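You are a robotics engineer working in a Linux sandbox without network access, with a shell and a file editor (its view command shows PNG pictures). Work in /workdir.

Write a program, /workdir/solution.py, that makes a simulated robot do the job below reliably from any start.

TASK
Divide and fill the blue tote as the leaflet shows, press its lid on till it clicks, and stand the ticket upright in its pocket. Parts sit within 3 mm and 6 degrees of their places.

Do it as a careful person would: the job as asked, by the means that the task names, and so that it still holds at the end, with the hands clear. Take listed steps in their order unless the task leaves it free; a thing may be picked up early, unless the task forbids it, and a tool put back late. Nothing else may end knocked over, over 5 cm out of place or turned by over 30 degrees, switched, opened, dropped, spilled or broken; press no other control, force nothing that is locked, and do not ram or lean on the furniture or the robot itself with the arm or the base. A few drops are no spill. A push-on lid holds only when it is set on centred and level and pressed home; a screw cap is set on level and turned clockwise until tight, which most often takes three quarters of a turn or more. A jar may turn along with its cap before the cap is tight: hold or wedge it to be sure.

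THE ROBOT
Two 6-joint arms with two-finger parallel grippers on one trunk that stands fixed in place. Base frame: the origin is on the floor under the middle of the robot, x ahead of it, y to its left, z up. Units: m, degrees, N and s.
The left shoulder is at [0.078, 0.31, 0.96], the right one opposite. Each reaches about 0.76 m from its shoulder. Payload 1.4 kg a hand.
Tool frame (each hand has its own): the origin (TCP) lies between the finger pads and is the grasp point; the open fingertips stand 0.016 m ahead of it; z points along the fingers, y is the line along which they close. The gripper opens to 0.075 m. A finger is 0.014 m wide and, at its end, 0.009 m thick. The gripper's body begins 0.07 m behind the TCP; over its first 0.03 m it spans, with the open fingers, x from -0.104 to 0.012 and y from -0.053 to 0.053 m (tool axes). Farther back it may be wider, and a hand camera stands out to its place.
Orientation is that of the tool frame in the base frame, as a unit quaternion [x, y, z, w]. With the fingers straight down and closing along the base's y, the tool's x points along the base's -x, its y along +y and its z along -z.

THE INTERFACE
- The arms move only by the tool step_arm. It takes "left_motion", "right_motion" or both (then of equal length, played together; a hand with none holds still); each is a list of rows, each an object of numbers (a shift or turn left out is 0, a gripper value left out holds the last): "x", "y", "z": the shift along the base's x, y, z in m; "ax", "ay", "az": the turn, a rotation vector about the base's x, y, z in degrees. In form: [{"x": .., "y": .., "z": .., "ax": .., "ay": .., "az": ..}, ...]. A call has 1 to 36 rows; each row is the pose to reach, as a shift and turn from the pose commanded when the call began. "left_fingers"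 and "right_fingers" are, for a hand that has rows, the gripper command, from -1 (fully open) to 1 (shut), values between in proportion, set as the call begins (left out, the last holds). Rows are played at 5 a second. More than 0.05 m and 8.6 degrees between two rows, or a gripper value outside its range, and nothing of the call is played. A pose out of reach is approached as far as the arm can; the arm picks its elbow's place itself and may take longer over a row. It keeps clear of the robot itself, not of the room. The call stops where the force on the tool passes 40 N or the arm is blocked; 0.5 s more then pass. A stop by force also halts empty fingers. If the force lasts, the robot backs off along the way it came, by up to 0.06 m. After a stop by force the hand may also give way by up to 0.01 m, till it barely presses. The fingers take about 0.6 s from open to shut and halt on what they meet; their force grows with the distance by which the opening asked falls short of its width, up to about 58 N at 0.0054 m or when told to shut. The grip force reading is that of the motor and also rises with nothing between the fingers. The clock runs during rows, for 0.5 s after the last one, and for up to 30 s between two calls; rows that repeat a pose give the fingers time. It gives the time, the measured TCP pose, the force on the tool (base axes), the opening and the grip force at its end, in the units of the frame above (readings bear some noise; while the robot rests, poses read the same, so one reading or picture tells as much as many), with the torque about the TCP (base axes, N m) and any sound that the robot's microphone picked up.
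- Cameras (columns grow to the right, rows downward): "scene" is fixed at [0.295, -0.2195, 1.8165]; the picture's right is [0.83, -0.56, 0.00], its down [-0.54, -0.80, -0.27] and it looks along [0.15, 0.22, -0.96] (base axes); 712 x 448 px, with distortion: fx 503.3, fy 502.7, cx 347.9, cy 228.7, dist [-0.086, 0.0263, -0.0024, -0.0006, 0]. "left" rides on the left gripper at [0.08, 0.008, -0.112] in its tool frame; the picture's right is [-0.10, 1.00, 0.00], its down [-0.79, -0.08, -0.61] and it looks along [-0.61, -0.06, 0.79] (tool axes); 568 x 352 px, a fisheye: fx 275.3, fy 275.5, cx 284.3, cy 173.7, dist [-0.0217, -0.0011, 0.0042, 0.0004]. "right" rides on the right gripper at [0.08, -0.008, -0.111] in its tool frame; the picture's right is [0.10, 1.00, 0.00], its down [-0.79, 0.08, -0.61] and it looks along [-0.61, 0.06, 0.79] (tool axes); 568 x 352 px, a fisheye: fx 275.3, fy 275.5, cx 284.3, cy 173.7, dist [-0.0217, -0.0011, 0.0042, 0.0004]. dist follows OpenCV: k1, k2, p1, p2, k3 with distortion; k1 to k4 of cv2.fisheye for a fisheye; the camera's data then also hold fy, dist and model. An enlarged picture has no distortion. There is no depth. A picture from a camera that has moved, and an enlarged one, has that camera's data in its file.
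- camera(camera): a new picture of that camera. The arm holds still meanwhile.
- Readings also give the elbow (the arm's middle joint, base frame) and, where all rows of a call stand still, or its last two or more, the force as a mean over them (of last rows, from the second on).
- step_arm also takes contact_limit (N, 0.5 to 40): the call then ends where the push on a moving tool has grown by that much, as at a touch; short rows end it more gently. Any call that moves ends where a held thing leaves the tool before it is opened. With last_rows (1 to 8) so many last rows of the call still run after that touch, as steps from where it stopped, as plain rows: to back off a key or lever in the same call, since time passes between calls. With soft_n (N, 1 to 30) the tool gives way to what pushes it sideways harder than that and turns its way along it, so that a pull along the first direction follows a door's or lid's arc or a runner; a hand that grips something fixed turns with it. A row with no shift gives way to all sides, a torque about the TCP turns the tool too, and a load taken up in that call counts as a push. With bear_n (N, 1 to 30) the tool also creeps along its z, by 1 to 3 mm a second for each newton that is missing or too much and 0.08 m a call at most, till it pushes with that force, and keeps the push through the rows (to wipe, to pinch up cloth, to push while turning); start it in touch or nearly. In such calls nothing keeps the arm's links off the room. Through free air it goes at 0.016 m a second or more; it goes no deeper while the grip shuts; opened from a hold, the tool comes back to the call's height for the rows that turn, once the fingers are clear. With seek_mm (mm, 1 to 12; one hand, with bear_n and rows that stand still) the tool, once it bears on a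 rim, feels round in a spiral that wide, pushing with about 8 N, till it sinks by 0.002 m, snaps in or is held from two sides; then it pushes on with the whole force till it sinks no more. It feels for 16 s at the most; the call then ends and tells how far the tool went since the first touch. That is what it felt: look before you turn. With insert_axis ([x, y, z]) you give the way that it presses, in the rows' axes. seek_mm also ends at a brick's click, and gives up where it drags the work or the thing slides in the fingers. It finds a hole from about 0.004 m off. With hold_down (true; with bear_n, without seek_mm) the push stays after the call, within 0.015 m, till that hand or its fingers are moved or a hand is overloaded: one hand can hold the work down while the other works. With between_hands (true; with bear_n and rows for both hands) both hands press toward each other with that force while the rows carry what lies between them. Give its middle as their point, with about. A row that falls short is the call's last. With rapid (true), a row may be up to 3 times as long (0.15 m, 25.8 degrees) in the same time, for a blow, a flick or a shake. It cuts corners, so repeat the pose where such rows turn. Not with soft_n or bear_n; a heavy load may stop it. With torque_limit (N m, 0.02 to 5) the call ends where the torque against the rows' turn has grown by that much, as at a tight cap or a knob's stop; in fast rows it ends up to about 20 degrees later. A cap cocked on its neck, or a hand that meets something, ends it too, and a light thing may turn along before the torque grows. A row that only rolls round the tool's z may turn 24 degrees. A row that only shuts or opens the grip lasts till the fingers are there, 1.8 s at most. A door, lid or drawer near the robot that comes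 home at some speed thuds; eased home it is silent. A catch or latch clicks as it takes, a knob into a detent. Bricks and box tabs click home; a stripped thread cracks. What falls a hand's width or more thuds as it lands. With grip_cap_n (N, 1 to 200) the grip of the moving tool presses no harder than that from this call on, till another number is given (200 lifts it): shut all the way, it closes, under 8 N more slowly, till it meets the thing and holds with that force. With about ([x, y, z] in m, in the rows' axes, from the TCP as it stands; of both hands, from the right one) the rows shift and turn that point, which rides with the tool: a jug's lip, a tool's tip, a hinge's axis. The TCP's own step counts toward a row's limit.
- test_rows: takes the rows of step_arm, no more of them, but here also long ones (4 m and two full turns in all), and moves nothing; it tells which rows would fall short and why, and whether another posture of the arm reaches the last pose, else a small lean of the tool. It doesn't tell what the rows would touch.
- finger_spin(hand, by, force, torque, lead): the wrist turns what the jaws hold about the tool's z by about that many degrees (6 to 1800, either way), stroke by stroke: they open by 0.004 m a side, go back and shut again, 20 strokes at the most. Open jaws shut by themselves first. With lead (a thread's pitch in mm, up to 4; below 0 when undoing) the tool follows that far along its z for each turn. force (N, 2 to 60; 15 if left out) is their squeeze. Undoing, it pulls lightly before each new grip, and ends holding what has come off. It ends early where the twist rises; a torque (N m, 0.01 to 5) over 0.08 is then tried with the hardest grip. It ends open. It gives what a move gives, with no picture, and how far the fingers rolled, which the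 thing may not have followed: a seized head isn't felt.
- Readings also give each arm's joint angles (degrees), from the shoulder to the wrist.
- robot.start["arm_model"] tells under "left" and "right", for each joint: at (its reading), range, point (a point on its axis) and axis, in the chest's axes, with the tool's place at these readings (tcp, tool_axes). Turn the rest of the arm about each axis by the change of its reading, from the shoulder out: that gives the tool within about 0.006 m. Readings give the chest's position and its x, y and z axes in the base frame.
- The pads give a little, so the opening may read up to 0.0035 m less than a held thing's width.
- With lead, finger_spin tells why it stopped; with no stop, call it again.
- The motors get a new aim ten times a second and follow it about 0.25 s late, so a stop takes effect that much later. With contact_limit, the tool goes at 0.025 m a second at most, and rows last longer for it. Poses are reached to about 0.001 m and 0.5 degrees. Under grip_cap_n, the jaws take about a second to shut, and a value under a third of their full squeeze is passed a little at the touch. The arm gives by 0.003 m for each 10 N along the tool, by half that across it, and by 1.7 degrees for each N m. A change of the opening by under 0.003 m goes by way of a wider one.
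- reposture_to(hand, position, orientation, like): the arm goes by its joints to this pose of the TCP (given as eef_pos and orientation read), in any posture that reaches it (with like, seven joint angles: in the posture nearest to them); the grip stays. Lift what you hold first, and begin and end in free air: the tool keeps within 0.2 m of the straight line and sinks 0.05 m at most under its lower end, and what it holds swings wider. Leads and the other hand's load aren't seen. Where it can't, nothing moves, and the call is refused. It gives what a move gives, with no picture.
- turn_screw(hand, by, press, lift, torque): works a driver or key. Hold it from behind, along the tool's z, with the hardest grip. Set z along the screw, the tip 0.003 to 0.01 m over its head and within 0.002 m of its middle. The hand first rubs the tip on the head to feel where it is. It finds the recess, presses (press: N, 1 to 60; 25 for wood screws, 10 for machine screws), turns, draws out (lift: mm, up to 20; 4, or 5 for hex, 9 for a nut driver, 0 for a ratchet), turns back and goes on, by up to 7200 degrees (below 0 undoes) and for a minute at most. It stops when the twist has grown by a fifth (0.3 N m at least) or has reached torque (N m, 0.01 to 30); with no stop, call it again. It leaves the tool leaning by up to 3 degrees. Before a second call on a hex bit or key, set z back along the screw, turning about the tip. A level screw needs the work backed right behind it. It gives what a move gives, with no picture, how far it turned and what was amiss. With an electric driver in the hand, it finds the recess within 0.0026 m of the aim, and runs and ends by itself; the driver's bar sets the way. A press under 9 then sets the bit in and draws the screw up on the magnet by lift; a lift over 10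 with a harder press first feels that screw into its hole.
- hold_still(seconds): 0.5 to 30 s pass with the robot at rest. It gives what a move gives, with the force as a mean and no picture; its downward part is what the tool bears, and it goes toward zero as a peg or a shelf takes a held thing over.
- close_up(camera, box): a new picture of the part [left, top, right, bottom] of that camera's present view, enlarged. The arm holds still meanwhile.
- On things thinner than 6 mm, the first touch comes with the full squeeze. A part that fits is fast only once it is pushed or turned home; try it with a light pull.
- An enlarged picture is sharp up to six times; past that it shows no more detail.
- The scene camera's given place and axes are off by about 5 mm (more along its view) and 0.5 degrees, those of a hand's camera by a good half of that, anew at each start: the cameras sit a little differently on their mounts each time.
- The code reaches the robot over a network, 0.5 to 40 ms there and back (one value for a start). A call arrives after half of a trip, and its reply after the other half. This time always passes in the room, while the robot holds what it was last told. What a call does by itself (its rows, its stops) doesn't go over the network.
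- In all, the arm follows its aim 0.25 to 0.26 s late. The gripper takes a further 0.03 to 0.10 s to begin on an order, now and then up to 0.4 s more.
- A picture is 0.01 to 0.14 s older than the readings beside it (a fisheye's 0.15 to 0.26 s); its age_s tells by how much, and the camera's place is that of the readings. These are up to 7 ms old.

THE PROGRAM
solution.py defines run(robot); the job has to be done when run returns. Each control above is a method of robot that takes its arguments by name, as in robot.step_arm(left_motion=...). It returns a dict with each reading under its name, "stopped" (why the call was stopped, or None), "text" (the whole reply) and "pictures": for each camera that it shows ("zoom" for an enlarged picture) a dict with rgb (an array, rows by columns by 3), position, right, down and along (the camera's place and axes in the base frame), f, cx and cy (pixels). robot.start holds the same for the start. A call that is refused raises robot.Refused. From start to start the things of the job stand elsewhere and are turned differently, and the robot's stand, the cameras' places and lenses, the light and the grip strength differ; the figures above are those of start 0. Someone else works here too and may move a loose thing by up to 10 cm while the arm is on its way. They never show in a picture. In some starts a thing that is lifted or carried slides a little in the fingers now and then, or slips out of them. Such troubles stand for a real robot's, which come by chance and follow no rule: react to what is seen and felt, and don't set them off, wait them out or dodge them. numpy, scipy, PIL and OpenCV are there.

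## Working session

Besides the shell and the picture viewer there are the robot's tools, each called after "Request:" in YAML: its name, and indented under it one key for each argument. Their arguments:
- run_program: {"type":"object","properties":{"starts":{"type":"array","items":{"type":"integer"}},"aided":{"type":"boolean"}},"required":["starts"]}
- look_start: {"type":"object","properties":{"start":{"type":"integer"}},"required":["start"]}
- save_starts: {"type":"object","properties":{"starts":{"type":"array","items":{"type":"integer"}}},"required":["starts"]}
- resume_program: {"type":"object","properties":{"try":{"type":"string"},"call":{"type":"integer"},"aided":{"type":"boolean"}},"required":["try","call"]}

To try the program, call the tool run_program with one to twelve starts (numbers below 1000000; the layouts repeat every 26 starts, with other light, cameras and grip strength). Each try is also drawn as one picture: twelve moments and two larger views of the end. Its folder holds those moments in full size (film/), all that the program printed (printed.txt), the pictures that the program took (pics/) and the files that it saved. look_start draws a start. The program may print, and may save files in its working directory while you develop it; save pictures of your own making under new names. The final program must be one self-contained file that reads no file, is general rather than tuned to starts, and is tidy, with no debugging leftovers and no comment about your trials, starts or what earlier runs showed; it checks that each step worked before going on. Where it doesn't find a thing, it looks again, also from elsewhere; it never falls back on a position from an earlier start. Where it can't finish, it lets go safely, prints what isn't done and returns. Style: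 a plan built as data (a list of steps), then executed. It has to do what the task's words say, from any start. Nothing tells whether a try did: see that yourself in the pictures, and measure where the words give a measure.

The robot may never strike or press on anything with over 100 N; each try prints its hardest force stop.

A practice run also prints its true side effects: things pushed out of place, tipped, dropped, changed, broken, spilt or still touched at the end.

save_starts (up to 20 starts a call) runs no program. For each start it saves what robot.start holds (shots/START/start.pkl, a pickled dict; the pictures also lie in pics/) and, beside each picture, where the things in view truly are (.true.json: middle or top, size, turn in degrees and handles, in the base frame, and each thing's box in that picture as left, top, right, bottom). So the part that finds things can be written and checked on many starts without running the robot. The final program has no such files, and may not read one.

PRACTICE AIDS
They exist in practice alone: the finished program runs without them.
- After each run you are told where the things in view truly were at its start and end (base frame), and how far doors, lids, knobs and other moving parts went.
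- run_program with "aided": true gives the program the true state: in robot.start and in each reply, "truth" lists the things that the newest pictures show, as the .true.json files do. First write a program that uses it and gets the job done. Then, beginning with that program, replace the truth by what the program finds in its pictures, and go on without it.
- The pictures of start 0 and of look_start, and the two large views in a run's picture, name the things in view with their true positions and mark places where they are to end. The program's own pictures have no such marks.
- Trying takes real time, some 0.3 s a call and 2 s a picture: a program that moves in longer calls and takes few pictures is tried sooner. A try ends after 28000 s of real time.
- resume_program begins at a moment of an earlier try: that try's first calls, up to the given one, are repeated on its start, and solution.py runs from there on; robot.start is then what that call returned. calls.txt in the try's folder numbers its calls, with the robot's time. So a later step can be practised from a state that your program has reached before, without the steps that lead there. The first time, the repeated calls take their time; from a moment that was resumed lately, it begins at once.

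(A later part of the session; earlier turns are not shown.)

```bash
cd /workdir/dev; cat src/e_arm.py src/f_world.py src/h_plan.py
```

```text
# ---------------------------------------------------------------- moving the arms

OPEN, FULL_FORCE = 75.0, 200
ROW_SHIFT, ROW_TURN = 42.0, 7.5
RUN_UP = np.array([1.5, 0, 2.0, 0, 2.0, 2.5])
SLACK = np.array([0, 1.1, 1.1, 0.9, 0, 0])
OVERRUN = np.array([5, 2, 4, 2, 2, 3])


class Trouble(Exception):
    """A step didn't go as it should."""


class Arm:
    """One arm. Its poses are those that the camera calibration takes for the true ones."""

    def __init__(self, robot, side):
        self.robot, self.side, self.sign = robot, side, 1 if side == "left" else -1
        self.lens = robot.start["pictures"][side]
        self.offset, self.heard, self.gain = np.zeros(6), "", white_balance(self.lens["rgb"])
        self.read(robot.start)
        self.aim = forward(self.sign, self.q)
        camera = shift(*1000 * np.array(self.lens["position"]))
        camera[:3, :3] = Rotation.from_matrix(np.transpose([self.lens[k] for k in ("right", "down", "along")])).as_matrix()
        tool = shift(*1000 * np.array(robot.start[side + "_eef_pos"]))
        tool[:3, :3] = Rotation.from_quat(robot.start[side + "_orientation"]).as_matrix()
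        self.mount = self.nominal_mount = inverse(tool) @ camera
        self.target = self.pose

    def read(self, reply):
        self.reply, self.q = reply, np.delete(reply[self.side + "_joint angles"], 2)
        self.heard += str(reply.get("heard", ""))
        self.width = 1000 * reply[self.side + "_width"]

    @property
    def pose(self):
        return forward(self.sign, self.q + self.offset)

    def eye_at(self, q):
        return forward(self.sign, q + self.offset) @ self.mount

    def joints(self, pose):
        return backward(self.sign, pose) - self.offset

    def margin(self, pose):
        """How many degrees the nearest joint stays from the end of its range."""
        q = self.joints(pose)
        return min((q - JOINT_LOW).min(), (JOINT_HIGH - q).min())

    def radial(self, point):
        return bearing(point[:3] - arm_base(self.sign))

    def within_reach(self, pose):
        """The pose, drawn towards the shoulder as far as the elbow needs."""
        way = turn("z", self.radial(pose[:, 3]))[:3, 0]
        for _ in range(100):
            q = self.joints(pose)
            if q[2] < JOINT_LOW[2]:
                pose = shift(*-3 * way) @ pose
            elif q[3] > JOINT_HIGH[3] - 2:
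                pose = shift(*-2 * way[:2], -2) @ pose
            else:
                break
        return pose

    def play(self, path, width=None, **options):
        """Send a list of joint positions as rows; tell whether they were all played."""
        path = list(np.clip(path, JOINT_LOW - OVERRUN, JOINT_HIGH + OVERRUN))
        poses = [forward(self.sign, q) for start, end in zip([backward(self.sign, self.aim)] + path, path)
                 for q in self.rows_to(start, end, ROW_SHIFT + 5)]
        if width is not None:
            options[self.side + "_fingers"] = float(np.clip(1 - 2 * width / OPEN, -1, 1))
        for first in range(0, len(poses), 20):
            rows = [dict(zip(("x", "y", "z", "ax", "ay", "az"),
                             map(float, np.r_[(pose - self.aim)[:3, 3] / 1000, untwist(pose @ inverse(self.aim))[3:]])))
                    for pose in poses[first:first + 20]]
            self.read(self.robot.step_arm(**{self.side + "_motion": rows}, **options))
            self.aim = poses[first + len(rows) - 1]
            if self.reply["stopped"] or any(words in self.reply["text"] for words in ("commanded pose now", "out of reach")):
                self.aim, self.target = forward(self.sign, self.q), self.pose
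                if self.reply["stopped"]:
                    raise Trouble(f"the {self.side} arm stopped: {self.reply['stopped']}")
                return False
        return True

    def rows_to(self, start, end, step=ROW_SHIFT):
        """Joint positions from `start` to `end`, evenly spaced, the height changing evenly too."""
        heights = forward(self.sign, start)[2, 3], forward(self.sign, end)[2, 3]
        for count in itertools.count(1):
            poses = [forward(self.sign, q) for q in np.linspace(start, end, count + 1)]
            moves = np.array([untwist(inverse(a) @ b) for a, b in zip(poses, poses[1:])])
            if np.linalg.norm(moves[:, :3], axis=1).max() <= step and np.linalg.norm(moves[:, 3:], axis=1).max() <= ROW_TURN:
                break
        return [backward(self.sign, shift(z=max(0, z - pose[2, 3])) @ pose).clip(JOINT_LOW - OVERRUN, JOINT_HIGH + OVERRUN)
                for pose, z in zip(poses, np.linspace(*heights, count + 1))][1:-1] + [end]

    def move(self, *poses, step=ROW_SHIFT, rest=0, **options):
        """Go through the poses, pausing for a row at each corner and for `rest` rows at the end."""
        path = [backward(self.sign, self.aim)]
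        for pose in poses:
            path += self.rows_to(path[-1], self.joints(pose), step)
            path.append(path[-1])
        self.target = poses[-1]
        return self.play(path[1:-1] + path[-1:] * rest, **options)

    def settle(self, pose, rise=30, **options):
        """Come down on a pose with every joint running its usual way, so that friction repeats."""
        end, above = self.joints(pose), self.joints(self.within_reach(shift(z=rise) @ pose))
        above[1] = min(above[1], end[1] - 2.3)
        if abs(above[3] - end[3]) < 2.3:
            above[3] = end[3] + 2.3 * np.sign(end[3] - self.joints(shift(z=-15) @ pose)[3])
        outside = above - RUN_UP * np.where(end - above > -0.3, 1, -1)
        path = [backward(self.sign, self.aim)]
        if self.target[2, 3] < pose[2, 3] + rise - 5:
            lifted = self.within_reach(shift(z=pose[2, 3] + rise - self.target[2, 3]) @ self.target)
            path += self.rows_to(path[-1], self.joints(lifted))
            path.append(path[-1])
        path += self.rows_to(path[-1], outside) + [outside, (outside + above) / 2, above]
        path += self.rows_to(above, end, 11) + [end, end]
        self.target = pose
        if self.play(path[1:], **options) and np.linalg.norm((self.pose - pose)[:3, 3]) < 25:
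            note("miss", self.q - end, end - above)
            miss = untwist(inverse(self.aim) @ forward(self.sign, self.q))
            trust = np.clip(abs(miss) / [3, 3, 3, 1.2, 1.2, 1.2], 0.3, 0.8)
            self.aim = self.aim @ twist(trust * miss)

    def drag(self, pose):
        """Go to a pose against friction, adding to each joint's aim what it still falls short by."""
        end, extra = self.joints(pose), np.zeros(6)
        self.move(pose, step=5, rest=2)
        for _ in range(4):
            extra = np.clip(extra + 0.8 * (end - self.q), -6, 6)
            self.play([end + extra] * 3)

    def lift(self, height, **options):
        """Rise straight up: the joints first take up their slack, so that they all start together."""
        start = self.joints(self.target)
        self.target = self.within_reach(shift(z=height) @ self.target)
        low = self.joints(self.within_reach(shift(z=min(height, 25)) @ forward(self.sign, start + self.offset)))
        slack = SLACK * np.clip((low - start) / 0.5, -1, 1)
        path = [start] + self.rows_to(start, low, 9) + self.rows_to(low, self.joints(self.target), 25)
        return self.play([backward(self.sign, self.aim)] + [q + slack for q in path + path[-1:]], **options)

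    def pressing(self, pose, depth):
        """The joint positions that make the springy arm push straight down at a pose."""
        q = self.joints(pose)
        lever = np.array([forward(self.sign, q + step)[2, 3] - forward(self.sign, q)[2, 3] for step in np.eye(6)])
        return q - depth * lever / (lever @ lever)

    def grip(self, width, force=FULL_FORCE):
        """Move the fingers; the jolt of their meeting a thing can stop the call, which is then repeated."""
        for _ in range(2):
            with contextlib.suppress(Trouble):
                return self.play([backward(self.sign, self.aim)] * (3 if force == FULL_FORCE else 7), width, grip_cap_n=force)
        raise Trouble(f"the {self.side} fingers are hindered")

    def photograph(self, points):
        """An enlarged picture that holds the given points, as far as the camera sees them."""
        local = place(inverse(self.eye_at(self.q)), points)
        off_axis = np.hypot(local[:, 0], local[:, 1]) + 1e-9
        pixels = local[:, :2] * (self.lens["f"] * np.arctan2(off_axis, local[:, 2]) / off_axis)[:, None]
        pixels += self.lens["cx"], self.lens["cy"]
        low, high = pixels.min(0).clip([60, 0], [440, 190]), pixels.max(0).clip([120, 60], [508, 260])
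        box = [int(v) for v in np.r_[low, np.maximum(high, low + 60)]]
        return self.robot.close_up(camera=self.side, box=box)["pictures"]["zoom"]

    def viewpoint(self, point, distance, heading, tilt, lean=0.0):
        """The tool pose from which the camera sees a point well clear of the fingers."""
        pose = pointing(heading, tilt, lean)
        return shift(*(point[:3] - place(pose @ self.mount, distance * np.array([0, -0.29, 0.96])))) @ pose


# ---------------------------------------------------------------- what stands where

class Thing:
    """A thing that stands by itself, or is fixed to a base: the rack, the tote or an arm."""

    def __init__(self, shape, pose, base=None):
        self.shape, self.name = shape, shape.name
        self.in_place, self.tries = False, 0
        self.put(pose, base)

    def put(self, pose, base=None):
        self.base, self.local = base, pose if base is None else inverse(base.pose) @ pose

    @property
    def pose(self):
        return self.local if self.base is None else self.base.pose @ self.local

    @property
    def position(self):
        return self.pose[:3, 3]

    @property
    def gripped(self):
        """Its pose once the fingers have shut on it: they set a divider that leans in the rack straight."""
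        racked = self.shape in (LONG, SHORT) and isinstance(self.base, Thing) and self.base.shape is RACK
        return self.base.pose @ levelled(self.local, 0) if racked else self.pose


def alone(shape):
    return [(shape, np.eye(4))]


def levelled(pose, floor):
    return standing(*pose[:2, 3], floor, bearing(pose[:, 0]))


def leans(pose):
    return 15 < tilt_of(pose) < 80


def apart(first, second):
    return np.hypot(*(first - second)[:2, 3])


def clearance(points, bodies):
    """The least distance between some points and some (shape, pose) pairs, up to 30."""
    least = 30
    for shape, pose in bodies:
        local = (points - pose[:3, 3]) @ pose[:3, :3]
        near = local[:, 0]**2 + local[:, 1]**2 < (shape.span + least)**2
        if near.any():
            least = min(least, shape.distance(local[near]).min())
    return least


def calibrate(sightings):
    """Set the arms' joint offsets and camera mounts so that the sightings agree and stand level.

    A sighting is a view, the match found in it, the thing seen and the height it stands on.
    """
    arms = list({view.arm: 0 for view, _, _, _ in sightings})
    floors = {thing: floor for _, _, thing, floor in sightings}
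    starts = {thing: levelled(thing.pose, floor) for thing, floor in floors.items()}
    play = np.array([0.25, 0.12, 0.12, 0.12, 0.15, 0.15])
    seen = []
    for view, match, thing, _ in sightings:
        relative = inverse(view.eye) @ match.pose
        sway = np.transpose([untwist(inverse(match.pose) @ view.arm.eye_at(view.q + step) @ relative) for step in np.diag(play)])
        noise = 4 * np.linalg.inv(match.information) + sway @ sway.T + np.diag([0.3, 0.3, 0.3, 0.1, 0.1, 0.1])**2
        seen.append((view, relative, thing, np.linalg.inv(np.linalg.cholesky(noise))))
    spread = np.r_[np.tile([1.5] * 6 + [2.0] * 3 + [0.3] * 3, len(arms)),
                   np.ravel([[50, 50, 1.5, 0.8, 0.8, 20] if thing.shape is TOTE else [50, 50, 0.3, 0.1, 0.1, 20] for thing in starts])]

    def residuals(scaled):
        values = (scaled * spread).reshape(-1, 6)
        for arm, offset, mount in zip(arms, values[0::2], values[1::2]):
            arm.offset, arm.mount = offset, arm.nominal_mount @ twist(mount)
        poses = {thing: start @ twist(value) for (thing, start), value in zip(starts.items(), values[2 * len(arms):])}
        errors = [weight @ untwist(inverse(poses[thing]) @ view.eye @ relative) for view, relative, thing, weight in seen]
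        for thing, pose in poses.items():
            thing.put(pose)
        return np.concatenate([error / (1 + error @ error / 25)**0.25 for error in errors] + [scaled])

    errors = residuals(least_squares(residuals, np.zeros(len(spread)), max_nfev=15).x)
    note("chi", np.linalg.norm(errors[:6 * len(seen)].reshape(-1, 6), axis=1), [arm.offset for arm in arms])




# ---------------------------------------------------------------- choosing grips

RESERVE, STRETCH, TRUNK_RADIUS = 8, -12, 182


class Hold:
    """Where the tool sits on a thing, how wide the thing is there, how far the fingers open and how hard they shut.

    The thing may sit `slack` beside its place on the pads, and is let go `fall` above its goal.
    """

    def __init__(self, pose, width, opening, cost=0.0, force=FULL_FORCE, fall=0.0, slack=5.0):
        self.pose, self.width, self.opening, self.cost = pose, width, opening, cost
        self.force, self.fall, self.slack = force, fall, slack


def tip_at(x, y, z, heading, tilt):
    """The tool pose that puts the middle of the fingertips at a point."""
    return shift(x, y, z) @ pointing(heading, tilt) @ shift(z=-16)


def holds(shape, toppled=False):
    """The ways to hold a thing; a toppled tube is held leaning enough to stand it up, or else across its middle."""
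    if shape in TUBES:
        tilts, width = (40, 46, 52, 58) if toppled else range(22, 60, 6), 2 * shape.radius
        across = [Hold(tip_at(4, 0, z, 0, tilt), width, width + gap, abs(tilt - 105) / 25 + abs(z - 30) / 16 + 40 / gap, 16)
                  for tilt in range(75, 140, 15) for z in (14, 30, 46) for gap in (10, 22) if toppled]
        return across + [Hold(tip_at(6.5 * sine, 0, 46 + 3 * sine - deeper, 0, tilt), width, width + 22,
                              (tilt - 22) / 25 - deeper / 5, 16, max(0, deeper - 2))
                         for tilt, sine in zip(tilts, np.sin(np.radians(tilts))) for deeper in (0, 8)]
    if shape is LID:
        return [Hold(tip_at(0, 0, np.clip(20 + tilt / 2, 40, 45), heading, tilt), width, min(width + 22, OPEN), cost + abs(tilt - 28) / 25)
                for heading, width, cost in ((90, 64, 0), (0, 12, 2)) for tilt in (22, 28, 34, 40, 44, 47, 50, 53)]
    if shape is TOTE:
        return [Hold(shift(x, y) @ turn("z", heading + flip) @ tip_at(-6, 0, 30, 0, 0), 4.6, 24)
                for x, y, heading in ((0, 56, 0), (64.5, -5.5, 90), (-64.5, -5.5, 90)) for flip in (0, 180)]
    if shape is TICKET:
        return [Hold(tip_at(0, 3.3, 29, 90, 0), 64, OPEN, slack=1.2)]
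    middle, depth = (0, 15) if shape is LONG else (-5.5, 12)
    return [Hold(shift(middle) @ turn("z", flip) @ tip_at(-7 + tilt / 5, 0, shape.height - depth, 0, tilt),
                 3, 24, abs(tilt - 10) / 25) for flip in (0, 180) for tilt in range(-20, 50, 10)]


def symmetries(shape, pose):
    """The turns that leave a thing as it is; for a toppled tube, those that let the hand come from above."""
    ways = [turn("z", angle) for angle in range(0, 360, 15 if shape in TUBES else 180 if shape in (LONG, LID, TICKET) else 360)]
    if tilt_of(pose) < 45:
        return ways
    flips = np.eye(4), shift(z=shape.height) @ turn("x", 180)
    return [way @ flip for way in ways for flip in flips if (pose @ way)[2, 0] < -0.82 * np.hypot(*pose[2, :2])]


class Grip:
    """A way of taking a thing from its home to a goal; a passing grip only moves it to a better place."""
    home, passing = None, True

    def __init__(self, cost, arm, thing, hold, start, end):
        self.cost, self.arm, self.thing, self.hold, self.start, self.end = cost, arm, thing, hold, start, end

    def is_firm(self):
        """Whether the opening suits the thing, the pads giving a little."""
        return max(self.hold.width - 4, 0.7) < self.arm.width < self.hold.width + 2


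def effort(arm, pose, width, obstacles, reserve=0):
    """How awkward a tool pose is: infinite where it touches something or leaves less reach than `reserve`."""
    if arm.margin(pose) < reserve / 4:
        return np.inf
    beyond = place(turn("z", arm.radial(pose[:, 3])), [reserve, 0, 20])
    margin = min(arm.margin(pose), arm.margin(shift(*beyond) @ pose)) - reserve / 4
    if margin < 0:
        return np.inf
    points = place(pose, hand_points(width))
    room = min(14, points[:, 2].min() - TABLE, np.hypot(*points[points[:, 2] < 930, :2].T).min(initial=999) - TRUNK_RADIUS,
               clearance(points[points[:, 2] < 830], obstacles))
    askew = abs(arm.joints(pose)[5]) / 150 + 12 * pose[2, 1]**2
    return 6 / (margin + 4) + 16 / (room + 3) + askew if room > 0.8 else np.inf


def best_grips(arms, thing, goals, obstacles, reserve=0):
    """For each goal, the easiest way for one of the arms to take a thing there."""
    def easiest(arm, hold, pose, width, reserve=0):
        return min(((effort(arm, pose @ way @ hold.pose, width, obstacles, reserve), way) for way in symmetries(thing.shape, pose)),
                   key=lambda pair: pair[0])

    picks = [(arm, hold, *easiest(arm, hold, thing.gripped, hold.opening, reserve))
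             for arm, hold in itertools.product(arms, holds(thing.shape, tilt_of(thing.pose) > 45))]
    for goal in goals:
        grips = [Grip(np.inf, None, thing, None, None, None)]
        for arm, hold, cost, start in picks:
            if cost < np.inf:
                more, end = easiest(arm, hold, shift(z=hold.fall) @ goal, hold.width + 3)
                grips.append(Grip(hold.cost + cost + more, arm, thing, hold, start, end))
        yield min(grips, key=lambda grip: grip.cost)


def best_grip(arms, thing, goal, obstacles, reserve=0):
    return next(best_grips(arms, thing, [goal], obstacles, reserve))
```

```bash
cd /workdir/dev; cat src/d_vision.py src/g_scene.py; cat devtail.py xa.py
```

```text
# ---------------------------------------------------------------- finding things in pictures

def ramp(value, low, high):
    return np.clip((value - low) / (high - low), 0, 1)


def white_balance(rgb):
    """A hand camera's gain for each colour, from the grey body of the gripper at the bottom of its picture."""
    body = rgb[-27:-2, 240:330].mean((0, 1))
    return np.float32(np.sqrt(40 * body.mean()) * np.array([1.02, 1, 0.98]) / body)


def likeness(colour, rgb):
    """How well each pixel suits a thing of that colour, from 0 to 1."""
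    red, green, blue = np.moveaxis(rgb, -1, 0)
    bright = np.maximum(np.maximum(red, green), blue)
    scale = bright + 15
    if colour == "blue":
        return ramp((blue - np.maximum(red, green)) / scale, 0.15, 0.35)
    if colour == "red":
        return ramp((red - np.maximum(green, blue)) / scale, 0.25, 0.45)
    if colour == "yellow":
        return np.interp((np.minimum(red, green) - blue) / scale, (0, 0.15, 0.3, 0.45), (0, 0.35, 0.35, 1)).astype(np.float32)
    if colour == "wood":
        return ramp((red - blue) / scale, 0.12, 0.22) * ramp((green - blue) / scale, 0.5, 0.4) * ramp(bright, 30, 90)
    plain = ramp((bright - np.minimum(np.minimum(red, green), blue)) / scale, 0.35, 0.2)
    if colour == "grey":
        return plain * ramp((blue - red) / scale, -0.18, -0.06) * ramp(bright, 45, 75)
    if colour == "steel":
        return plain * ramp((blue - red) / scale, -0.3, -0.15)
    if colour == "paper":
        return np.maximum(likeness("grey", rgb), ramp((green - np.maximum(red, blue)) / scale, 0.05, 0.2))
    if colour == "black":
        return plain * ramp(bright, 140, 95)
    return np.ones_like(bright)


def edge_strength(step, inside, outside):
    """How much a colour step looks like the border of a thing whose colour lies inside."""
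    return step / (step + 10) * inside * (1 - 0.4 * outside)


def peaks(totals, grid, floor, yaws, count):
    """The standing poses with the highest totals, given for each yaw and grid point."""
    best, found = totals.max(0), []
    while len(found) < count and best.max() > 0.25:
        index = np.unravel_index(best.argmax(), best.shape)
        found.append(standing(*grid[index][:2], floor, yaws[totals[:, index[0], index[1]].argmax()]))
        best[np.linalg.norm(grid - grid[index], axis=2) < 20] = 0
    return found


class View:
    """An enlarged picture of a hand camera, with the part that the hands leave free."""

    def __init__(self, picture, arm, hands):
        self.arm, self.q = arm, arm.q
        self.focal, self.centre = picture["f"], np.array([picture["cx"], picture["cy"]])
        self.rgb = cv2.GaussianBlur(np.minimum(picture["rgb"] * arm.gain, 255 * arm.gain.min()), (0, 0), 0.8)
        self.free = np.zeros(self.rgb.shape[:2], np.uint8)
        self.free[4:-4, 4:-4] = 1
        for hand in hands:
            for piece in hand_pieces(hand.width):
                pixels, depth = self.project(place(hand.pose, piece))
                if depth.min() > 5:
                    hull = cv2.convexHull(pixels.clip(-1e4, 1e4).astype(np.int32))
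                    cv2.fillConvexPoly(self.free, hull, 0)
                    cv2.polylines(self.free, [hull], True, 0, int(4 * self.focal / max(depth.mean(), 120)) + 1)

    @property
    def eye(self):
        return self.arm.eye_at(self.q)

    def project(self, points):
        local = place(inverse(self.eye), points)
        return self.centre + self.focal * local[..., :2] / np.maximum(local[..., 2:], 1), local[..., 2]

    def sample(self, image, pixels, mode=cv2.INTER_LINEAR):
        return cv2.remap(image, pixels.astype(np.float32), None, mode)

    def shows(self, points):
        pixels, depth = self.project(points)
        free = self.sample(self.free, pixels.reshape(-1, *pixels.shape[-2:]), cv2.INTER_NEAREST)
        return (depth > 20) & (free.reshape(depth.shape) > 0)

    def lattice(self, area, height, cell):
        """A level grid of points over as much of an area as the view shows."""
        def grid(low, high, step):
            return np.stack(np.meshgrid(*map(np.arange, low, high, (step, step)), height), -1)[:, :, 0]

        rough = grid(*area, 15).reshape(-1, 3)
        rough = rough[self.shows(rough), :2] if self.shows(rough).any() else rough[:1, :2]
        return grid(rough.min(0) - 15, rough.max(0) + 15, cell)

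    def search(self, group, floor, area, yaws, cell, count):
        """Likely standing poses of a group within `area`, from the edge of its top face."""
        height = group[0][0].height
        group = [(shape, pose) for shape, pose in group if abs(shape.height - height) < 8]
        grid = self.lattice(area, floor + height, cell)
        seen = self.shows(grid)
        plan = self.sample(self.rgb, self.project(grid)[0])
        directions = [np.array([np.cos(a), np.sin(a)]) for a in np.arange(16) * np.pi / 8]
        slack = np.ones((3, 3) if len(yaws) > 1 else (1, 1), np.uint8)

        def moved(image, by):
            return cv2.warpAffine(image, np.float32([[1, 0, -by[0]], [0, 1, -by[1]]]), image.shape[1::-1],
                                  borderMode=cv2.BORDER_REPLICATE)

        steps = [np.linalg.norm(moved(plan, way) - moved(plan, -way), axis=2) for way in directions[:8]]
        evidence = {}
        for colour in {shape.colour for shape, _ in group}:
            like = likeness(colour, plan)
            for k, way in enumerate(directions):
                strength = edge_strength(steps[k % 8], moved(like, -way), moved(like, way))
                evidence[colour, k] = np.pad(cv2.dilate(np.where(seen, strength, np.float32(0.15)), slack), 100)
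        totals = np.zeros((len(yaws),) + seen.shape, np.float32)
        rows, columns = seen.shape
        for total, yaw in zip(totals, yaws):
            used = 0
            for shape, pose in group:
                pose = turn("z", yaw) @ pose
                points, normals = shape.top_edge()
                for point, normal in zip(place(pose, points), normals @ pose[:3, :3].T):
                    column, row = np.round(point[:2] / cell).astype(int) + 100
                    total += evidence[shape.colour, round(bearing(normal) / 22.5) % 16][row:row + rows, column:column + columns]
                used += len(points)
            total /= used
        return peaks(totals, grid, floor, yaws, count)

    def search_toppled(self, tube, offset, floor, area, count):
        """Likely places of a tube that lies or leans, from the two lines and two arcs that bound it."""
        grid = self.lattice(area, floor + place(offset, [0, 0, 30])[2], 3)
        like = likeness(tube.colour.replace("chrome", "steel"), self.sample(self.rgb, self.project(grid)[0]))
        likely = self.shows(grid) & (cv2.dilate(like, None) > 0.4)
        middles = np.resize(grid[likely], (likely.sum() // 100 + 1, 100, 3))
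        sight, yaws = self.eye[:3, 3] - middles, np.arange(0, 180 if tilt_of(offset) > 80 else 360, 12)
        totals = np.zeros((len(yaws),) + likely.shape, np.float32)
        for total, yaw in zip(totals, yaws):
            axis = (turn("z", yaw) @ offset)[:3, 2]
            side = np.cross(axis, sight)
            side /= np.linalg.norm(side, axis=2, keepdims=True)
            front = np.cross(side, axis) * np.sign(sight @ axis)[..., None]
            border = [(along * axis + sign * tube.radius * side, sign * side) for along in (-20, 0, 20) for sign in (-1, 1)]
            for end, across in itertools.product((-1, 1), (-0.5, 0.5)):
                spoke = across * side - 0.87 * end * front
                border.append((30 * end * axis + tube.radius * spoke, 0.6 * (end * axis + spoke)))
            for point, outward in border:
                pixels = [self.project(middles + point + way * outward)[0] for way in (-2.2, 2.2)]
                rgb = np.stack([self.sample(self.rgb, at) for at in pixels])
                strength = edge_strength(np.linalg.norm(rgb[0] - rgb[1], axis=2) / 2, *likeness(tube.colour, rgb))
                strength[self.sample(self.free, pixels[0], cv2.INTER_NEAREST) == 0] = 0.15
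                total[likely] += strength.ravel()[:likely.sum()] / len(border)
        return peaks(totals, grid, floor, yaws, count)

    def contour(self, group, pose, others, grazing=0):
        """The visible contour of a group: pixels, normals, colours and how the pose moves them."""
        eye = self.eye[:3, 3]
        bodies = [(shape, pose @ offset) for shape, offset in group] + list(others)
        parts, colours = [], []
        for index, (shape, at) in enumerate(bodies[:len(group)]):
            points, along, outward = shape.outline(place(inverse(at), eye), grazing)
            points, along, outward = place(at, points), along @ at[:3, :3].T, outward @ at[:3, :3].T
            keep = self.shows(points) if len(points) else np.zeros(0, bool)
            for other, there in bodies[:index] + bodies[index + 1:]:
                local = inverse(there)
                keep[keep] = ~other.hides(place(local, eye), place(local, points[keep]))
            parts.append(np.stack([points, along, outward])[:, keep])
            colours += [shape.colour] * keep.sum()
        points, along, outward = np.concatenate(parts, axis=1)
        pixels, depth = self.project(points)
        tangent = self.project(points + 0.1 * along)[0] - pixels
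        normal = tangent[:, ::-1] * [1, -1] / (np.linalg.norm(tangent, axis=1, keepdims=True) + 1e-12)
        normal *= np.sign(((self.project(points + 0.1 * outward)[0] - pixels) * normal).sum(1))[:, None]
        local = place(inverse(pose), points)
        slope = np.stack([((self.project(place(pose @ twist(step), local))[0] - pixels) * normal).sum(1) / 0.01
                          for step in 0.01 * np.eye(6)], 1)
        return pixels, normal, np.array(colours), slope, depth

    def belies(self, group, pose):
        """Whether a tube's match lies on paper, which is paler than the table, or is a glint seen end-on or dull."""
        (shape, offset), = group
        eye = place(inverse(pose @ offset), self.eye[:3, 3])
        pixels, normal, _, _, depth = self.contour(group, pose, ())
        pale = self.rgb.min(2)
        table = np.average(pale, weights=likeness("wood", self.rgb) + 1e-6)
        rings = [pixels + normal * (step * self.focal / depth)[:, None] for step in (4, -2, -4, -6, -8, -10)]
        beside, *within = self.sample(pale, np.array(rings)) / table
        dim, bright = np.percentile(within, (10, 90))
        faint = bright < max(1.25, dim + 0.5) or abs(eye[2]) > 1.7 * np.hypot(*eye[:2])
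        return np.median(beside) > 1.2 or shape is GLINT and faint

    def edges(self, pixels, normal, colours, reach):
        """The strongest edges along each normal: their offsets in pixels and their strengths."""
        offsets = np.arange(-reach - 3, reach + 4)
        line = pixels[:, None] + offsets[None, :, None] * normal[:, None]
        across = (normal[:, ::-1] * [1, -1])[:, None]
        rgb = sum(self.sample(self.rgb, line + k * across) for k in (-1.5, 0, 1.5)) / 3
        like = np.zeros(rgb.shape[:2], np.float32)
        for colour in set(colours):
            like[colours == colour] = likeness(colour, rgb[colours == colour])
        step = np.linalg.norm(rgb[:, 2:] - rgb[:, :-2], axis=2)
        before, peak, after = step[:, 1:-3], step[:, 2:-2], step[:, 3:-1]
        strength = edge_strength(peak, np.maximum(like[:, 1:-5], like[:, 2:-4]), like[:, 5:-1])
        strength *= (peak >= before) & (peak > after) & (self.sample(self.free, line[:, 3:-3], cv2.INTER_NEAREST) > 0)
        exact = offsets[3:-3] + 0.5 * (before - after) / np.minimum(before - 2 * peak + after, -1e-6)
        best = np.argsort(-strength, axis=1)[:, :6]
        return np.take_along_axis(exact, best, 1), np.take_along_axis(strength, best, 1)

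    def fit(self, group, guess, spread, others=()):
        """Match a group to the picture; a blue wall seen at a flat angle may mirror the table and not show."""
        matches = [self.match(group, guess, spread, others, grazing) for grazing in ((0, 0.2) if group[0][0].colour == "blue" else (0,))]
        return max(matches, key=lambda match: match.merit - 0.02 * np.square(untwist(inverse(guess) @ match.pose) / spread).sum())

    def fit_end(self, divider, pose):
        """How a divider that is held edge-on has slid along the pads and turned about them."""
        pads = shift(z=divider.height - 6)
        matches = [self.fit([(End(divider), inverse(pads))], pose @ pads, (1.5 * scale, 0.02, 0.1, 0.02, 2.5 * scale, 0.02))
                   for scale in (1, 3)]
        return next((match for match in matches if match.score > 0.7), matches[0]).pose @ inverse(pads)

    def match(self, group, guess, spread, others, grazing):
        """Lay a group's contour on the picture's edges, from a guess with the given standard deviations."""
        random = np.random.default_rng(0)
        pose, prior = guess, np.diag(1 / np.square(np.array(spread, float)))
        scatter = np.linalg.inv(prior)
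        for stage in range(4):
            pixels, normal, colours, slope, depth = self.contour(group, pose, others, grazing)
            if len(pixels) < 20:
                return Match(guess, prior, 0.0, len(pixels))
            blur = np.sqrt(((slope @ scatter) * slope).sum(1))
            offsets, strengths = self.edges(pixels, normal, colours, int(np.clip(2.5 * np.percentile(blur, 90), 4, 90)))
            away = untwist(inverse(guess) @ pose)
            change = np.zeros(6)
            if stage < 2:
                some = slice(None, None, len(pixels) // 150 + 1)
                for _ in range(3):
                    width = np.maximum(0.4 * np.sqrt(((slope[some] @ scatter) * slope[some]).sum(1)), 1.2)[:, None]
                    trials = np.vstack([change, random.multivariate_normal(change, scatter, 400)])
                    miss = ((trials @ slope[some].T)[..., None] - offsets[some]) / width
                    merit = (strengths[some] / (1 + miss**2)).max(2).mean(1)
                    merit -= 0.004 * (((trials + away) @ prior) * (trials + away)).sum(1)
                    elite = trials[np.argsort(-merit)[:12]]
                    scatter = 0.2 * scatter + 0.6 * np.cov(elite.T)
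                    change = elite[:3].mean(0)
            unit = np.maximum(0.25 * self.focal / depth, 0.8)
            for width in (3, 2, 1.5, 1, 1) if stage else ():
                miss = offsets - (slope @ change)[:, None]
                merit = strengths / (1 + (miss / (width * unit[:, None]))**2)**2
                pick = np.arange(len(pixels)), merit.argmax(1)
                weight = merit[pick] / (1.5 * unit)**2
                information = slope.T @ (weight[:, None] * slope) + prior
                change += np.linalg.solve(information, slope.T @ (weight * miss[pick]) - prior @ (away + change))
            pose = pose @ twist(change)
            if stage:
                scatter = 9 * np.linalg.inv(information)
        return Match(pose, information, float(np.minimum(merit[pick] / 0.4, 1).mean()), len(pixels))


class Match:
    """A fitted pose, its information matrix, and the share of its contour points that lie on edges."""

    def __init__(self, pose, information, score, points):
        self.pose, self.information, self.score, self.points = pose, information, score, points
        self.merit = score * points / (points + 100)

    def flipped(self):
        signs = np.array([-1, -1, 1, -1, -1, 1])
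        return Match(self.pose @ turn("z", 180), self.information * np.outer(signs, signs), self.score, self.points)


AREA = np.array([[180.0, -520.0], [860.0, 580.0]])
ROUGH, NEAR, CLOSE = (5, 5, 10, 2.5, 2.5, 3), (6, 6, 4, 1, 1, 3), (2, 2, 2, 0.7, 0.7, 1)
LYING, RESTING, PROPPED = (3, 6, 6, 3, 1.5, 0.1), (3, 3, 4, 1.5, 1.5, 5), (5, 3, 6, 1.5, 9, 8)
RACK_FLOOR = TABLE + 6
RACKED = [(SHORT, 38), (SHORT, 76), (LONG, -38), (LONG, 0), (TICKET, -76)]
TUBES, PLATES = (SLEEVE, FERRULE, SPACER), (LONG, SHORT, TICKET)
ALL_ROUND = (0, 0, 290), (60, 15, 290), (0, 38, 320), (-60, 15, 290)


def around(point, size, height=30):
    return point[:3] + np.array(list(itertools.product((-size, size), (-size, size), (0, height))))


class Scene:
    """The two arms and what they have seen of the things on the table."""

    def __init__(self, robot):
        self.left, self.right = self.arms = Arm(robot, "left"), Arm(robot, "right")
        self.tote = self.lid = self.rack = self.berth = self.rack_home = None
        self.things = []
        self.lanes = itertools.cycle((200, 130, 270))

    def view(self, arm, points):
        return View(arm.photograph(points), arm, self.arms)

    def group(self, thing):
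        """The shapes by which a thing is found, the one that gives the top face first."""
        parts = [(part.shape, part.local) for part in self.things if part.base is thing and thing is self.rack]
        own = [appearance(thing.shape, thing.pose)]
        return parts + own if len(parts) > 2 else own + parts

    def others(self, thing):
        return [(other.shape, other.pose) for other in self.things
                if other is not thing and not (thing is self.rack and other.base is thing)]

    def park(self, arm):
        parked = shift(280, 380 * arm.sign, 1010) @ pointing(0)
        if apart(arm.target, parked) > 1:
            arm.move(arm.within_reach(shift(z=max(0, 930 - arm.target[2, 3])) @ arm.target), parked)

    def call(self, arm):
        """Make room for an arm."""
        self.park(self.right if arm is self.left else self.left)

    def sweep(self):
        """Pictures of the whole table from above, each time from other places."""
        views, sideways = [], next(self.lanes)
        for arm, (x, z, tilt, near, far) in itertools.product(self.arms, ((240, 1125, 2, 230, 520), (270, 1190, 22, 430, 800))):
            self.call(arm)
            pose = pointing(0, tilt)
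            pose = shift(*np.array([x, sideways * arm.sign, z]) - (pose @ arm.mount)[:3, 3]) @ pose
            arm.settle(arm.within_reach(pose), rise=5, width=0)
            for sides in (-80, 260), (170, 520):
                views.append(self.view(arm, list(itertools.product((near, far), np.multiply(sides, arm.sign), [770]))))
        return views

    def circle(self, arm, point, sides, size=95):
        """Pictures of a point from several sides, each given as a swing, a tilt and a distance; more slanted if it is far."""
        views = []
        self.call(arm)
        for swing, tilt, distance in sides:
            poses = [arm.viewpoint(point, distance + 2 * more, arm.radial(point) + swing, tilt + more) for more in range(0, 40, 5)]
            for pose in poses + [arm.within_reach(poses[0])]:
                if arm.margin(pose) >= 0 and pose[2, 3] > 880 and np.hypot(*(pose[:3, 3] - arm_base(arm.sign))[:2]) > 170:
                    arm.settle(pose, rise=15, width=0)
                    views.append(self.view(arm, around(point, size)))
                    break
        return views

    def spot(self, views, group, floor, area=AREA, others=()):
        """Every place where the views may show a group, as (view, match), the best first."""
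        (shape, offset), found = group[0], []
        tubular = isinstance(shape, Tube)
        spread = ROUGH if not tubular else PROPPED if leans(offset) else RESTING
        for view in views:
            if tilt_of(offset) > 15:
                poses = view.search_toppled(shape, offset, floor, area, 6)
            elif tubular:
                poses = view.search(group, floor, area, [0], 1.5, 5)
            else:
                poses = view.search(group, floor, area, np.arange(0, 360 if shape in PLATES else 180, 5), 2.5, 2)
            for pose, flip in itertools.product(poses, (0, 180) if shape in (TOTE, CLOSED, RACK) else (0,)):
                match = view.fit(group, pose @ turn("z", flip), spread, others)
                if match.score > 0.4 and not (tubular and view.belies(group, match.pose)):
                    found.append((view, match))
        return sorted(found, key=lambda pair: -pair[1].merit)

    def confirm(self, views, thing, floor):
        """The sightings of the tote or the lid, one for a view, turned the way that the views favour."""
        group, others = alone(thing.shape), self.others(thing)
        found = self.spot(views, group, floor, thing.position[:2] + [[-120], [120]], others)
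        found = {view: match for view, match in found[::-1]
                 if match.score > 0.72 and match.points > 200 and apart(match.pose, thing.pose) < 50}
        if not found:
            raise Trouble(f"the {thing.name} isn't seen clearly")

        def agreeing(lead):
            cosines = {view: match.pose[:3, 0] @ lead.pose[:3, 0] for view, match in found.items()}
            return [(view, match if cosines[view] > 0 else match.flipped()) for view, match in found.items() if abs(cosines[view]) > 0.98]

        best = max(map(agreeing, found.values()), key=lambda pairs: sum(match.merit for _, match in pairs))
        votes = [view.fit(group, match.pose, CLOSE, others).score - view.fit(group, match.flipped().pose, CLOSE, others).score
                 for view, match in best]
        note("VOTES", thing.name, np.array(votes) * 100)
        best = [(view, match.flipped() if sum(votes) < 0 else match, thing, floor) for view, match in best]
        thing.put(best[0][1].pose)
        return best

    def note_tubes(self, views):
        """Take the standing tubes from the views, forgetting those noted before."""
        self.things = [thing for thing in self.things if thing.shape not in TUBES or thing.base]
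        bodies = self.others(None)
        found = [(match.merit + 0.1 * (shape is SLEEVE), shape, view, match) for shape in TUBES
                 for view, match in self.spot(views, alone(shape), TABLE, AREA, bodies)
                 if match.points > 110 and match.merit > 0.3 and clearance([match.pose[:3, 3] + [0, 0, 10]], bodies) > 8]
        found.sort(key=lambda entry: -entry[0])
        while found:
            same = [entry for entry in found if apart(entry[3].pose, found[0][3].pose) < 28]
            found = [entry for entry in found if entry not in same]
            shape = max(TUBES, key=lambda shape: sum(merit**3 for merit, kind, _, _ in same if kind is shape))
            if sum(thing.shape is shape for thing in self.things) < 3:
                poses = [match.pose for _, kind, _, match in same if kind is shape]
                self.things.append(Thing(shape, standing(*np.median(poses, 0)[:2, 3], TABLE)))

    def discover(self, views, shape, floor, group=None):
        """Note the best match of a shape, or of a group that stands for it, that is clear of the things known."""
        for _, match in self.spot(views, group or alone(shape), floor, AREA, self.others(None)):
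            if all(apart(match.pose, thing.pose) > 110 for thing in self.things):
                self.things.append(Thing(shape, levelled(match.pose, floor)))
                return self.things[-1]
        raise Trouble(f"the {shape.name} isn't in sight")

    def survey(self):
        """Find every thing, and calibrate the arms first on the tote, then on the lid too."""
        views, self.things = self.sweep(), []
        self.tote = self.discover(views, TOTE, MAT)
        close = [view for arm in (self.right, self.left) for view in self.circle(arm, self.tote.position, ALL_ROUND)]
        calibrate(self.confirm(views + close, self.tote, MAT))
        self.lid = self.discover(views, LID, TABLE)
        close += [view for arm in self.arms for view in self.circle(arm, self.lid.position, [(0, 25, 300)])]
        calibrate(self.confirm(views + close, self.tote, MAT) + self.confirm(views + close, self.lid, TABLE))
        self.rack = self.discover(views, RACK, RACK_FLOOR, [(shape, shift(y=y)) for shape, y in RACKED] + alone(RACK))
        self.things += [Thing(shape, self.rack.pose @ shift(y=y), self.rack) for shape, y in RACKED]
        self.berth, self.rack_home = self.tote.pose, self.rack.pose
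        self.note_tubes(views)
        for _ in range(2):
            if sum(thing.shape in TUBES for thing in self.things) < 9:
                note("FEW", [thing.name for thing in self.things])
                views += self.sweep()
                self.note_tubes(views)


# ---------------------------------------------------------------- development only
import pickle, time, traceback
np.set_printoptions(suppress=True, linewidth=200, precision=1)
SHAPES = {s.name: s for s in (TOTE, CLOSED, LID, RACK, LONG, SHORT, TICKET) + TUBES}
class Proxy:
    def __init__(self, robot): self.robot, self.start, self.Refused, self.n, self.last, self.calls = robot, robot.start, robot.Refused, 0, robot.start, []
    def __getattr__(self, name):
        def call(**k):
            r = getattr(self.robot, name)(**k); self.n += 1
            if name != 'close_up':
                self.last = r; self.calls.append((self.n, {a: b for a, b in r.items() if a not in ('pictures', 'truth')}))
                tail = r['text'].split('\n')[0]
                if 'commanded pose now' in r['text'] and not r['stopped'] or r.get('heard') and 'snap' not in str(r['heard']):
                    print('  #%d' % self.n, r['stopped'], [l[:150] for l in r['text'].split('\n') if any(w in l for w in ('click', 'thud', 'heard', 'sound', 'short'))])
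            else: self.truth = r.get('truth')
            return r
        return call
FITS = []
NOTES = open('notes.txt', 'w')
def note(*a):
    print('#%d' % PROXY.n, *a, file=NOTES, flush=True)
    if a[0] in LOUD: print('#%d' % PROXY.n, *a)
LOUD = ('LID', 'PRESS', 'TROUBLE')
_init, _fit = View.__init__, View.fit
def init(self, picture, arm, hands):
    _init(self, picture, arm, hands); self.n = PROXY.n; self.truth = PROXY.truth
    self.rec = dict(n=self.n, side=arm.side, q=arm.q, f=self.focal, c=self.centre, hands=[(h.width, h.pose) for h in hands], truth=self.truth, offset=arm.offset, mount=arm.mount)
def fit(self, group, guess, spread, others=()):
    m = _fit(self, group, guess, spread, others)
    FITS.append(dict(view=self.rec, offset=self.arm.offset, mount=self.arm.mount, group=[(s.name, p) for s, p in group], guess=guess, spread=spread, others=[(s.name, p) for s, p in others], pose=m.pose, score=m.score, points=m.points, info=m.information, last=self.n == PROXY.n))
    return m
View.__init__, View.fit = init, fit
def save(w, extra=None):
    ix = lambda b: None if b is None else b.side if isinstance(b, Arm) else w.things.index(b)
    pickle.dump(dict(arms=[{k: v for k, v in a.__dict__.items() if k not in ('robot', 'reply', 'lens')} for a in w.arms], lens=[{k: v for k, v in a.lens.items() if k != 'rgb'} for a in w.arms],
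                     things=[(t.name, t.local, ix(t.base)) for t in w.things], extra=extra, n=PROXY.n), open('state%03d.pkl' % PROXY.n, 'wb'))
def restore(cls, robot, path):
    d = pickle.load(open(path, 'rb')); w = cls.__new__(cls); w.arms = []
    for a, lens in zip(d['arms'], d['lens']):
        arm = Arm.__new__(Arm); arm.__dict__.update(a); arm.robot, arm.lens, arm.reply = robot, lens, robot.start; w.arms.append(arm)
    w.left, w.right = w.arms; w.things = []
    for n, local, _ in d['things']: t = Thing(SHAPES[n], local); w.things.append(t)
    for t, (_, _, b) in zip(w.things, d['things']): t.base = None if b is None else getattr(w, b) if isinstance(b, str) else w.things[b]
    w.tote, w.lid, w.rack = [[t for t in w.things if t.shape is s][0] for s in (TOTE, LID, RACK)]; PROXY.n = d['n']
    return w, d['extra']
job = run
def run(robot):
    global PROXY
    PROXY = Proxy(robot); t0 = time.time()
    try: main(PROXY)
    except Exception: traceback.print_exc(limit=-3, file=__import__('sys').stdout)
    finally: pickle.dump((FITS, PROXY.calls), open('log.pkl', 'wb')); print('calls', PROXY.n, 'time', PROXY.last['time'])
LOUD=('FOUND','RELAY','DROP','FEW')
def main(robot): job(robot)
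```

```bash
cd /workdir/dev; cat rp.py | head -80; cat t72.py; ls ../runs | tail -12; ls ../runs/044_start215 | head
```

```text
from dv import *
SH={s.name:s for s in (TOTE,CLOSED,LID,RACK,LONG,SHORT,TICKET,GLINT,End(LONG))+TUBES}; SH["ends"]=SH["end"]
NM={'tote':'blue tote','lid':'tote lid','long divider':'long divider','short divider':'short divider','ticket':'batch ticket','red sleeve':'anodised grip sleeve','chrome ferrule':'grooved chrome ferrule','black tube':'blacked spacer tube'}
class H:
    def __init__(s,w,p): s.width,s.pose=w,p
class Run:
    def __init__(s,name):
        s.dir=(glob.glob('/workdir/runs/%s'%name) or sorted(glob.glob('/workdir/runs/%s*'%name)))[-1]; s.fits,c=pickle.load(open(s.dir+'/log.pkl','rb')); s.calls=dict(c)
        zs=[int(l.split()[0]) for l in open(s.dir+'/calls.txt') if l.split()[-1]=='close_up']; s.files=dict(zip(zs,sorted(glob.glob(s.dir+'/pics/*zoom.png'),key=lambda p:int(p.split('/')[-1].split('_')[0]))))
        for f in s.fits: f['n']=f['view']['n']; f['G']=[(SH[n],p) for n,p in f['group']]; f['O']=[(SH[n],p) for n,p in f['others']]; f['name']=f['group'][0][0] if len(f['group'])==1 else 'rack'
    WB=True
    def gain(s,side): return white_balance(cv2.imread(s.dir+'/pics/000_%s.png'%side)[...,::-1]) if s.WB else np.ones(3,np.float32)
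    def view(s,f):
        r=f['view']; a=RecArm(r['side'],f['mount']); a.offset=f['offset']; a.q=r['q']; a.gain=s.gain(r['side'])
        raw=cv2.imread(s.files[r['n']])[...,::-1]
        off,a.offset,a.mount=a.offset,r['offset'],r['mount']
        v=View(dict(rgb=raw,f=r['f'],cx=r['c'][0],cy=r['c'][1]),a,[H(*h) for h in r['hands']]); v.raw=raw; a.offset,a.mount=off,f['mount']; return v
    def at(s,n): return [f for f in s.fits if f['n']==n]
    def pic(s,n,k=1,last=9):
        F=s.at(n)[-last:]; v=s.view(F[0]); im=overlay(v,[],k)
        for j,f in enumerate(F):
            for u in v.contour(f['G'],f['pose'],f['O'])[0]: cv2.circle(im,tuple(np.round(((u+.5)*k-.5)*8).astype(int)),6,[(0,255,0),(0,255,255),(0,0,255)][j%3],-1,cv2.LINE_AA,3)
        return im
    def table(s,a=0,b=9999):
        for f in s.fits:
            if a<=f['n']<=b and f['last']: print(f['n'],f['view']['side'][0],f['name'],'%.2f'%f['score'],f['points'],np.round(untwist(inverse(f['guess'])@f['pose']),1))
    def truth(s,n,name): return [(np.round(np.array(t['centre'])*1e3).astype(int).tolist(),t['yaw']) for t in s.at(n)[0]['view']['truth'] or [] if t['name']==NM[name]]
    def show(s,ns,cols=3,size=None,k=1): mont([s.pic(n,k) if s.at(n) else cv2.imread(s.files[n]) for n in ns],cols,size,labels=ns)
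from rp import *
import re,sys
num=lambda s: np.array(s.split(),float)
rows=[]
for p in sorted(glob.glob('/workdir/runs/%s*/notes.txt'%(sys.argv[1] if len(sys.argv)>1 else '04'))):
    L=[l for l in open(p) if l.split()[1:2]==['go']]
    if not L: continue
    run=p.split('/')[-2]; R=Run(run); out=[]
    for l in L:
        B=re.findall(r'\[([^\]]*)\]',l); n=int(l.split()[0][1:])
        if l.split()[2].startswith('['):
            loc=num(B[0]); steps=0; lean=None; n0=n
        elif l.split()[2].startswith('('):
            steps+=1; b=num(B[0]); a=num(B[1]); lead=0 if lean is None and b[2]<b[5] else 3 if lean is None else lead
            if lean is None: lean=a[0]; z0=b[lead+2]
            if steps==2: y2=b[lead+1]
            if steps==3: x3,z3=abs(b[lead]),b[lead+2]
            last=a
        else:
            b=num(B[0]); tr=R.at(n)[-1]['view']['truth']; k=[x for x in tr or [] if x['name']==NM['ticket']]
            ok=max(b[2],b[5])<18.5 and (b[1]+b[4])/2>-66
            out.append('%s lean %.1f true %s y %.1f z %.0f,%.0f x %.0f n%d'%('OK' if ok else '--',lean,'%.0f'%np.sqrt(max(0,k[0]['tilt']**2-last[1]**2)) if k else '?',y2,z0,z3,x3,steps-3))
    print(run.replace('start',''),'x%.1f'%loc[0],' | '.join(out[:3]))
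043_start217
043_start218
043_start219
043_start220
044_start215
044_start218
044_start221
044_start222
044_start223
044_start224
044_start225
044_start226
calls.txt
film
film.png
log.pkl
notes.txt
pics
printed.txt
solution.py
```

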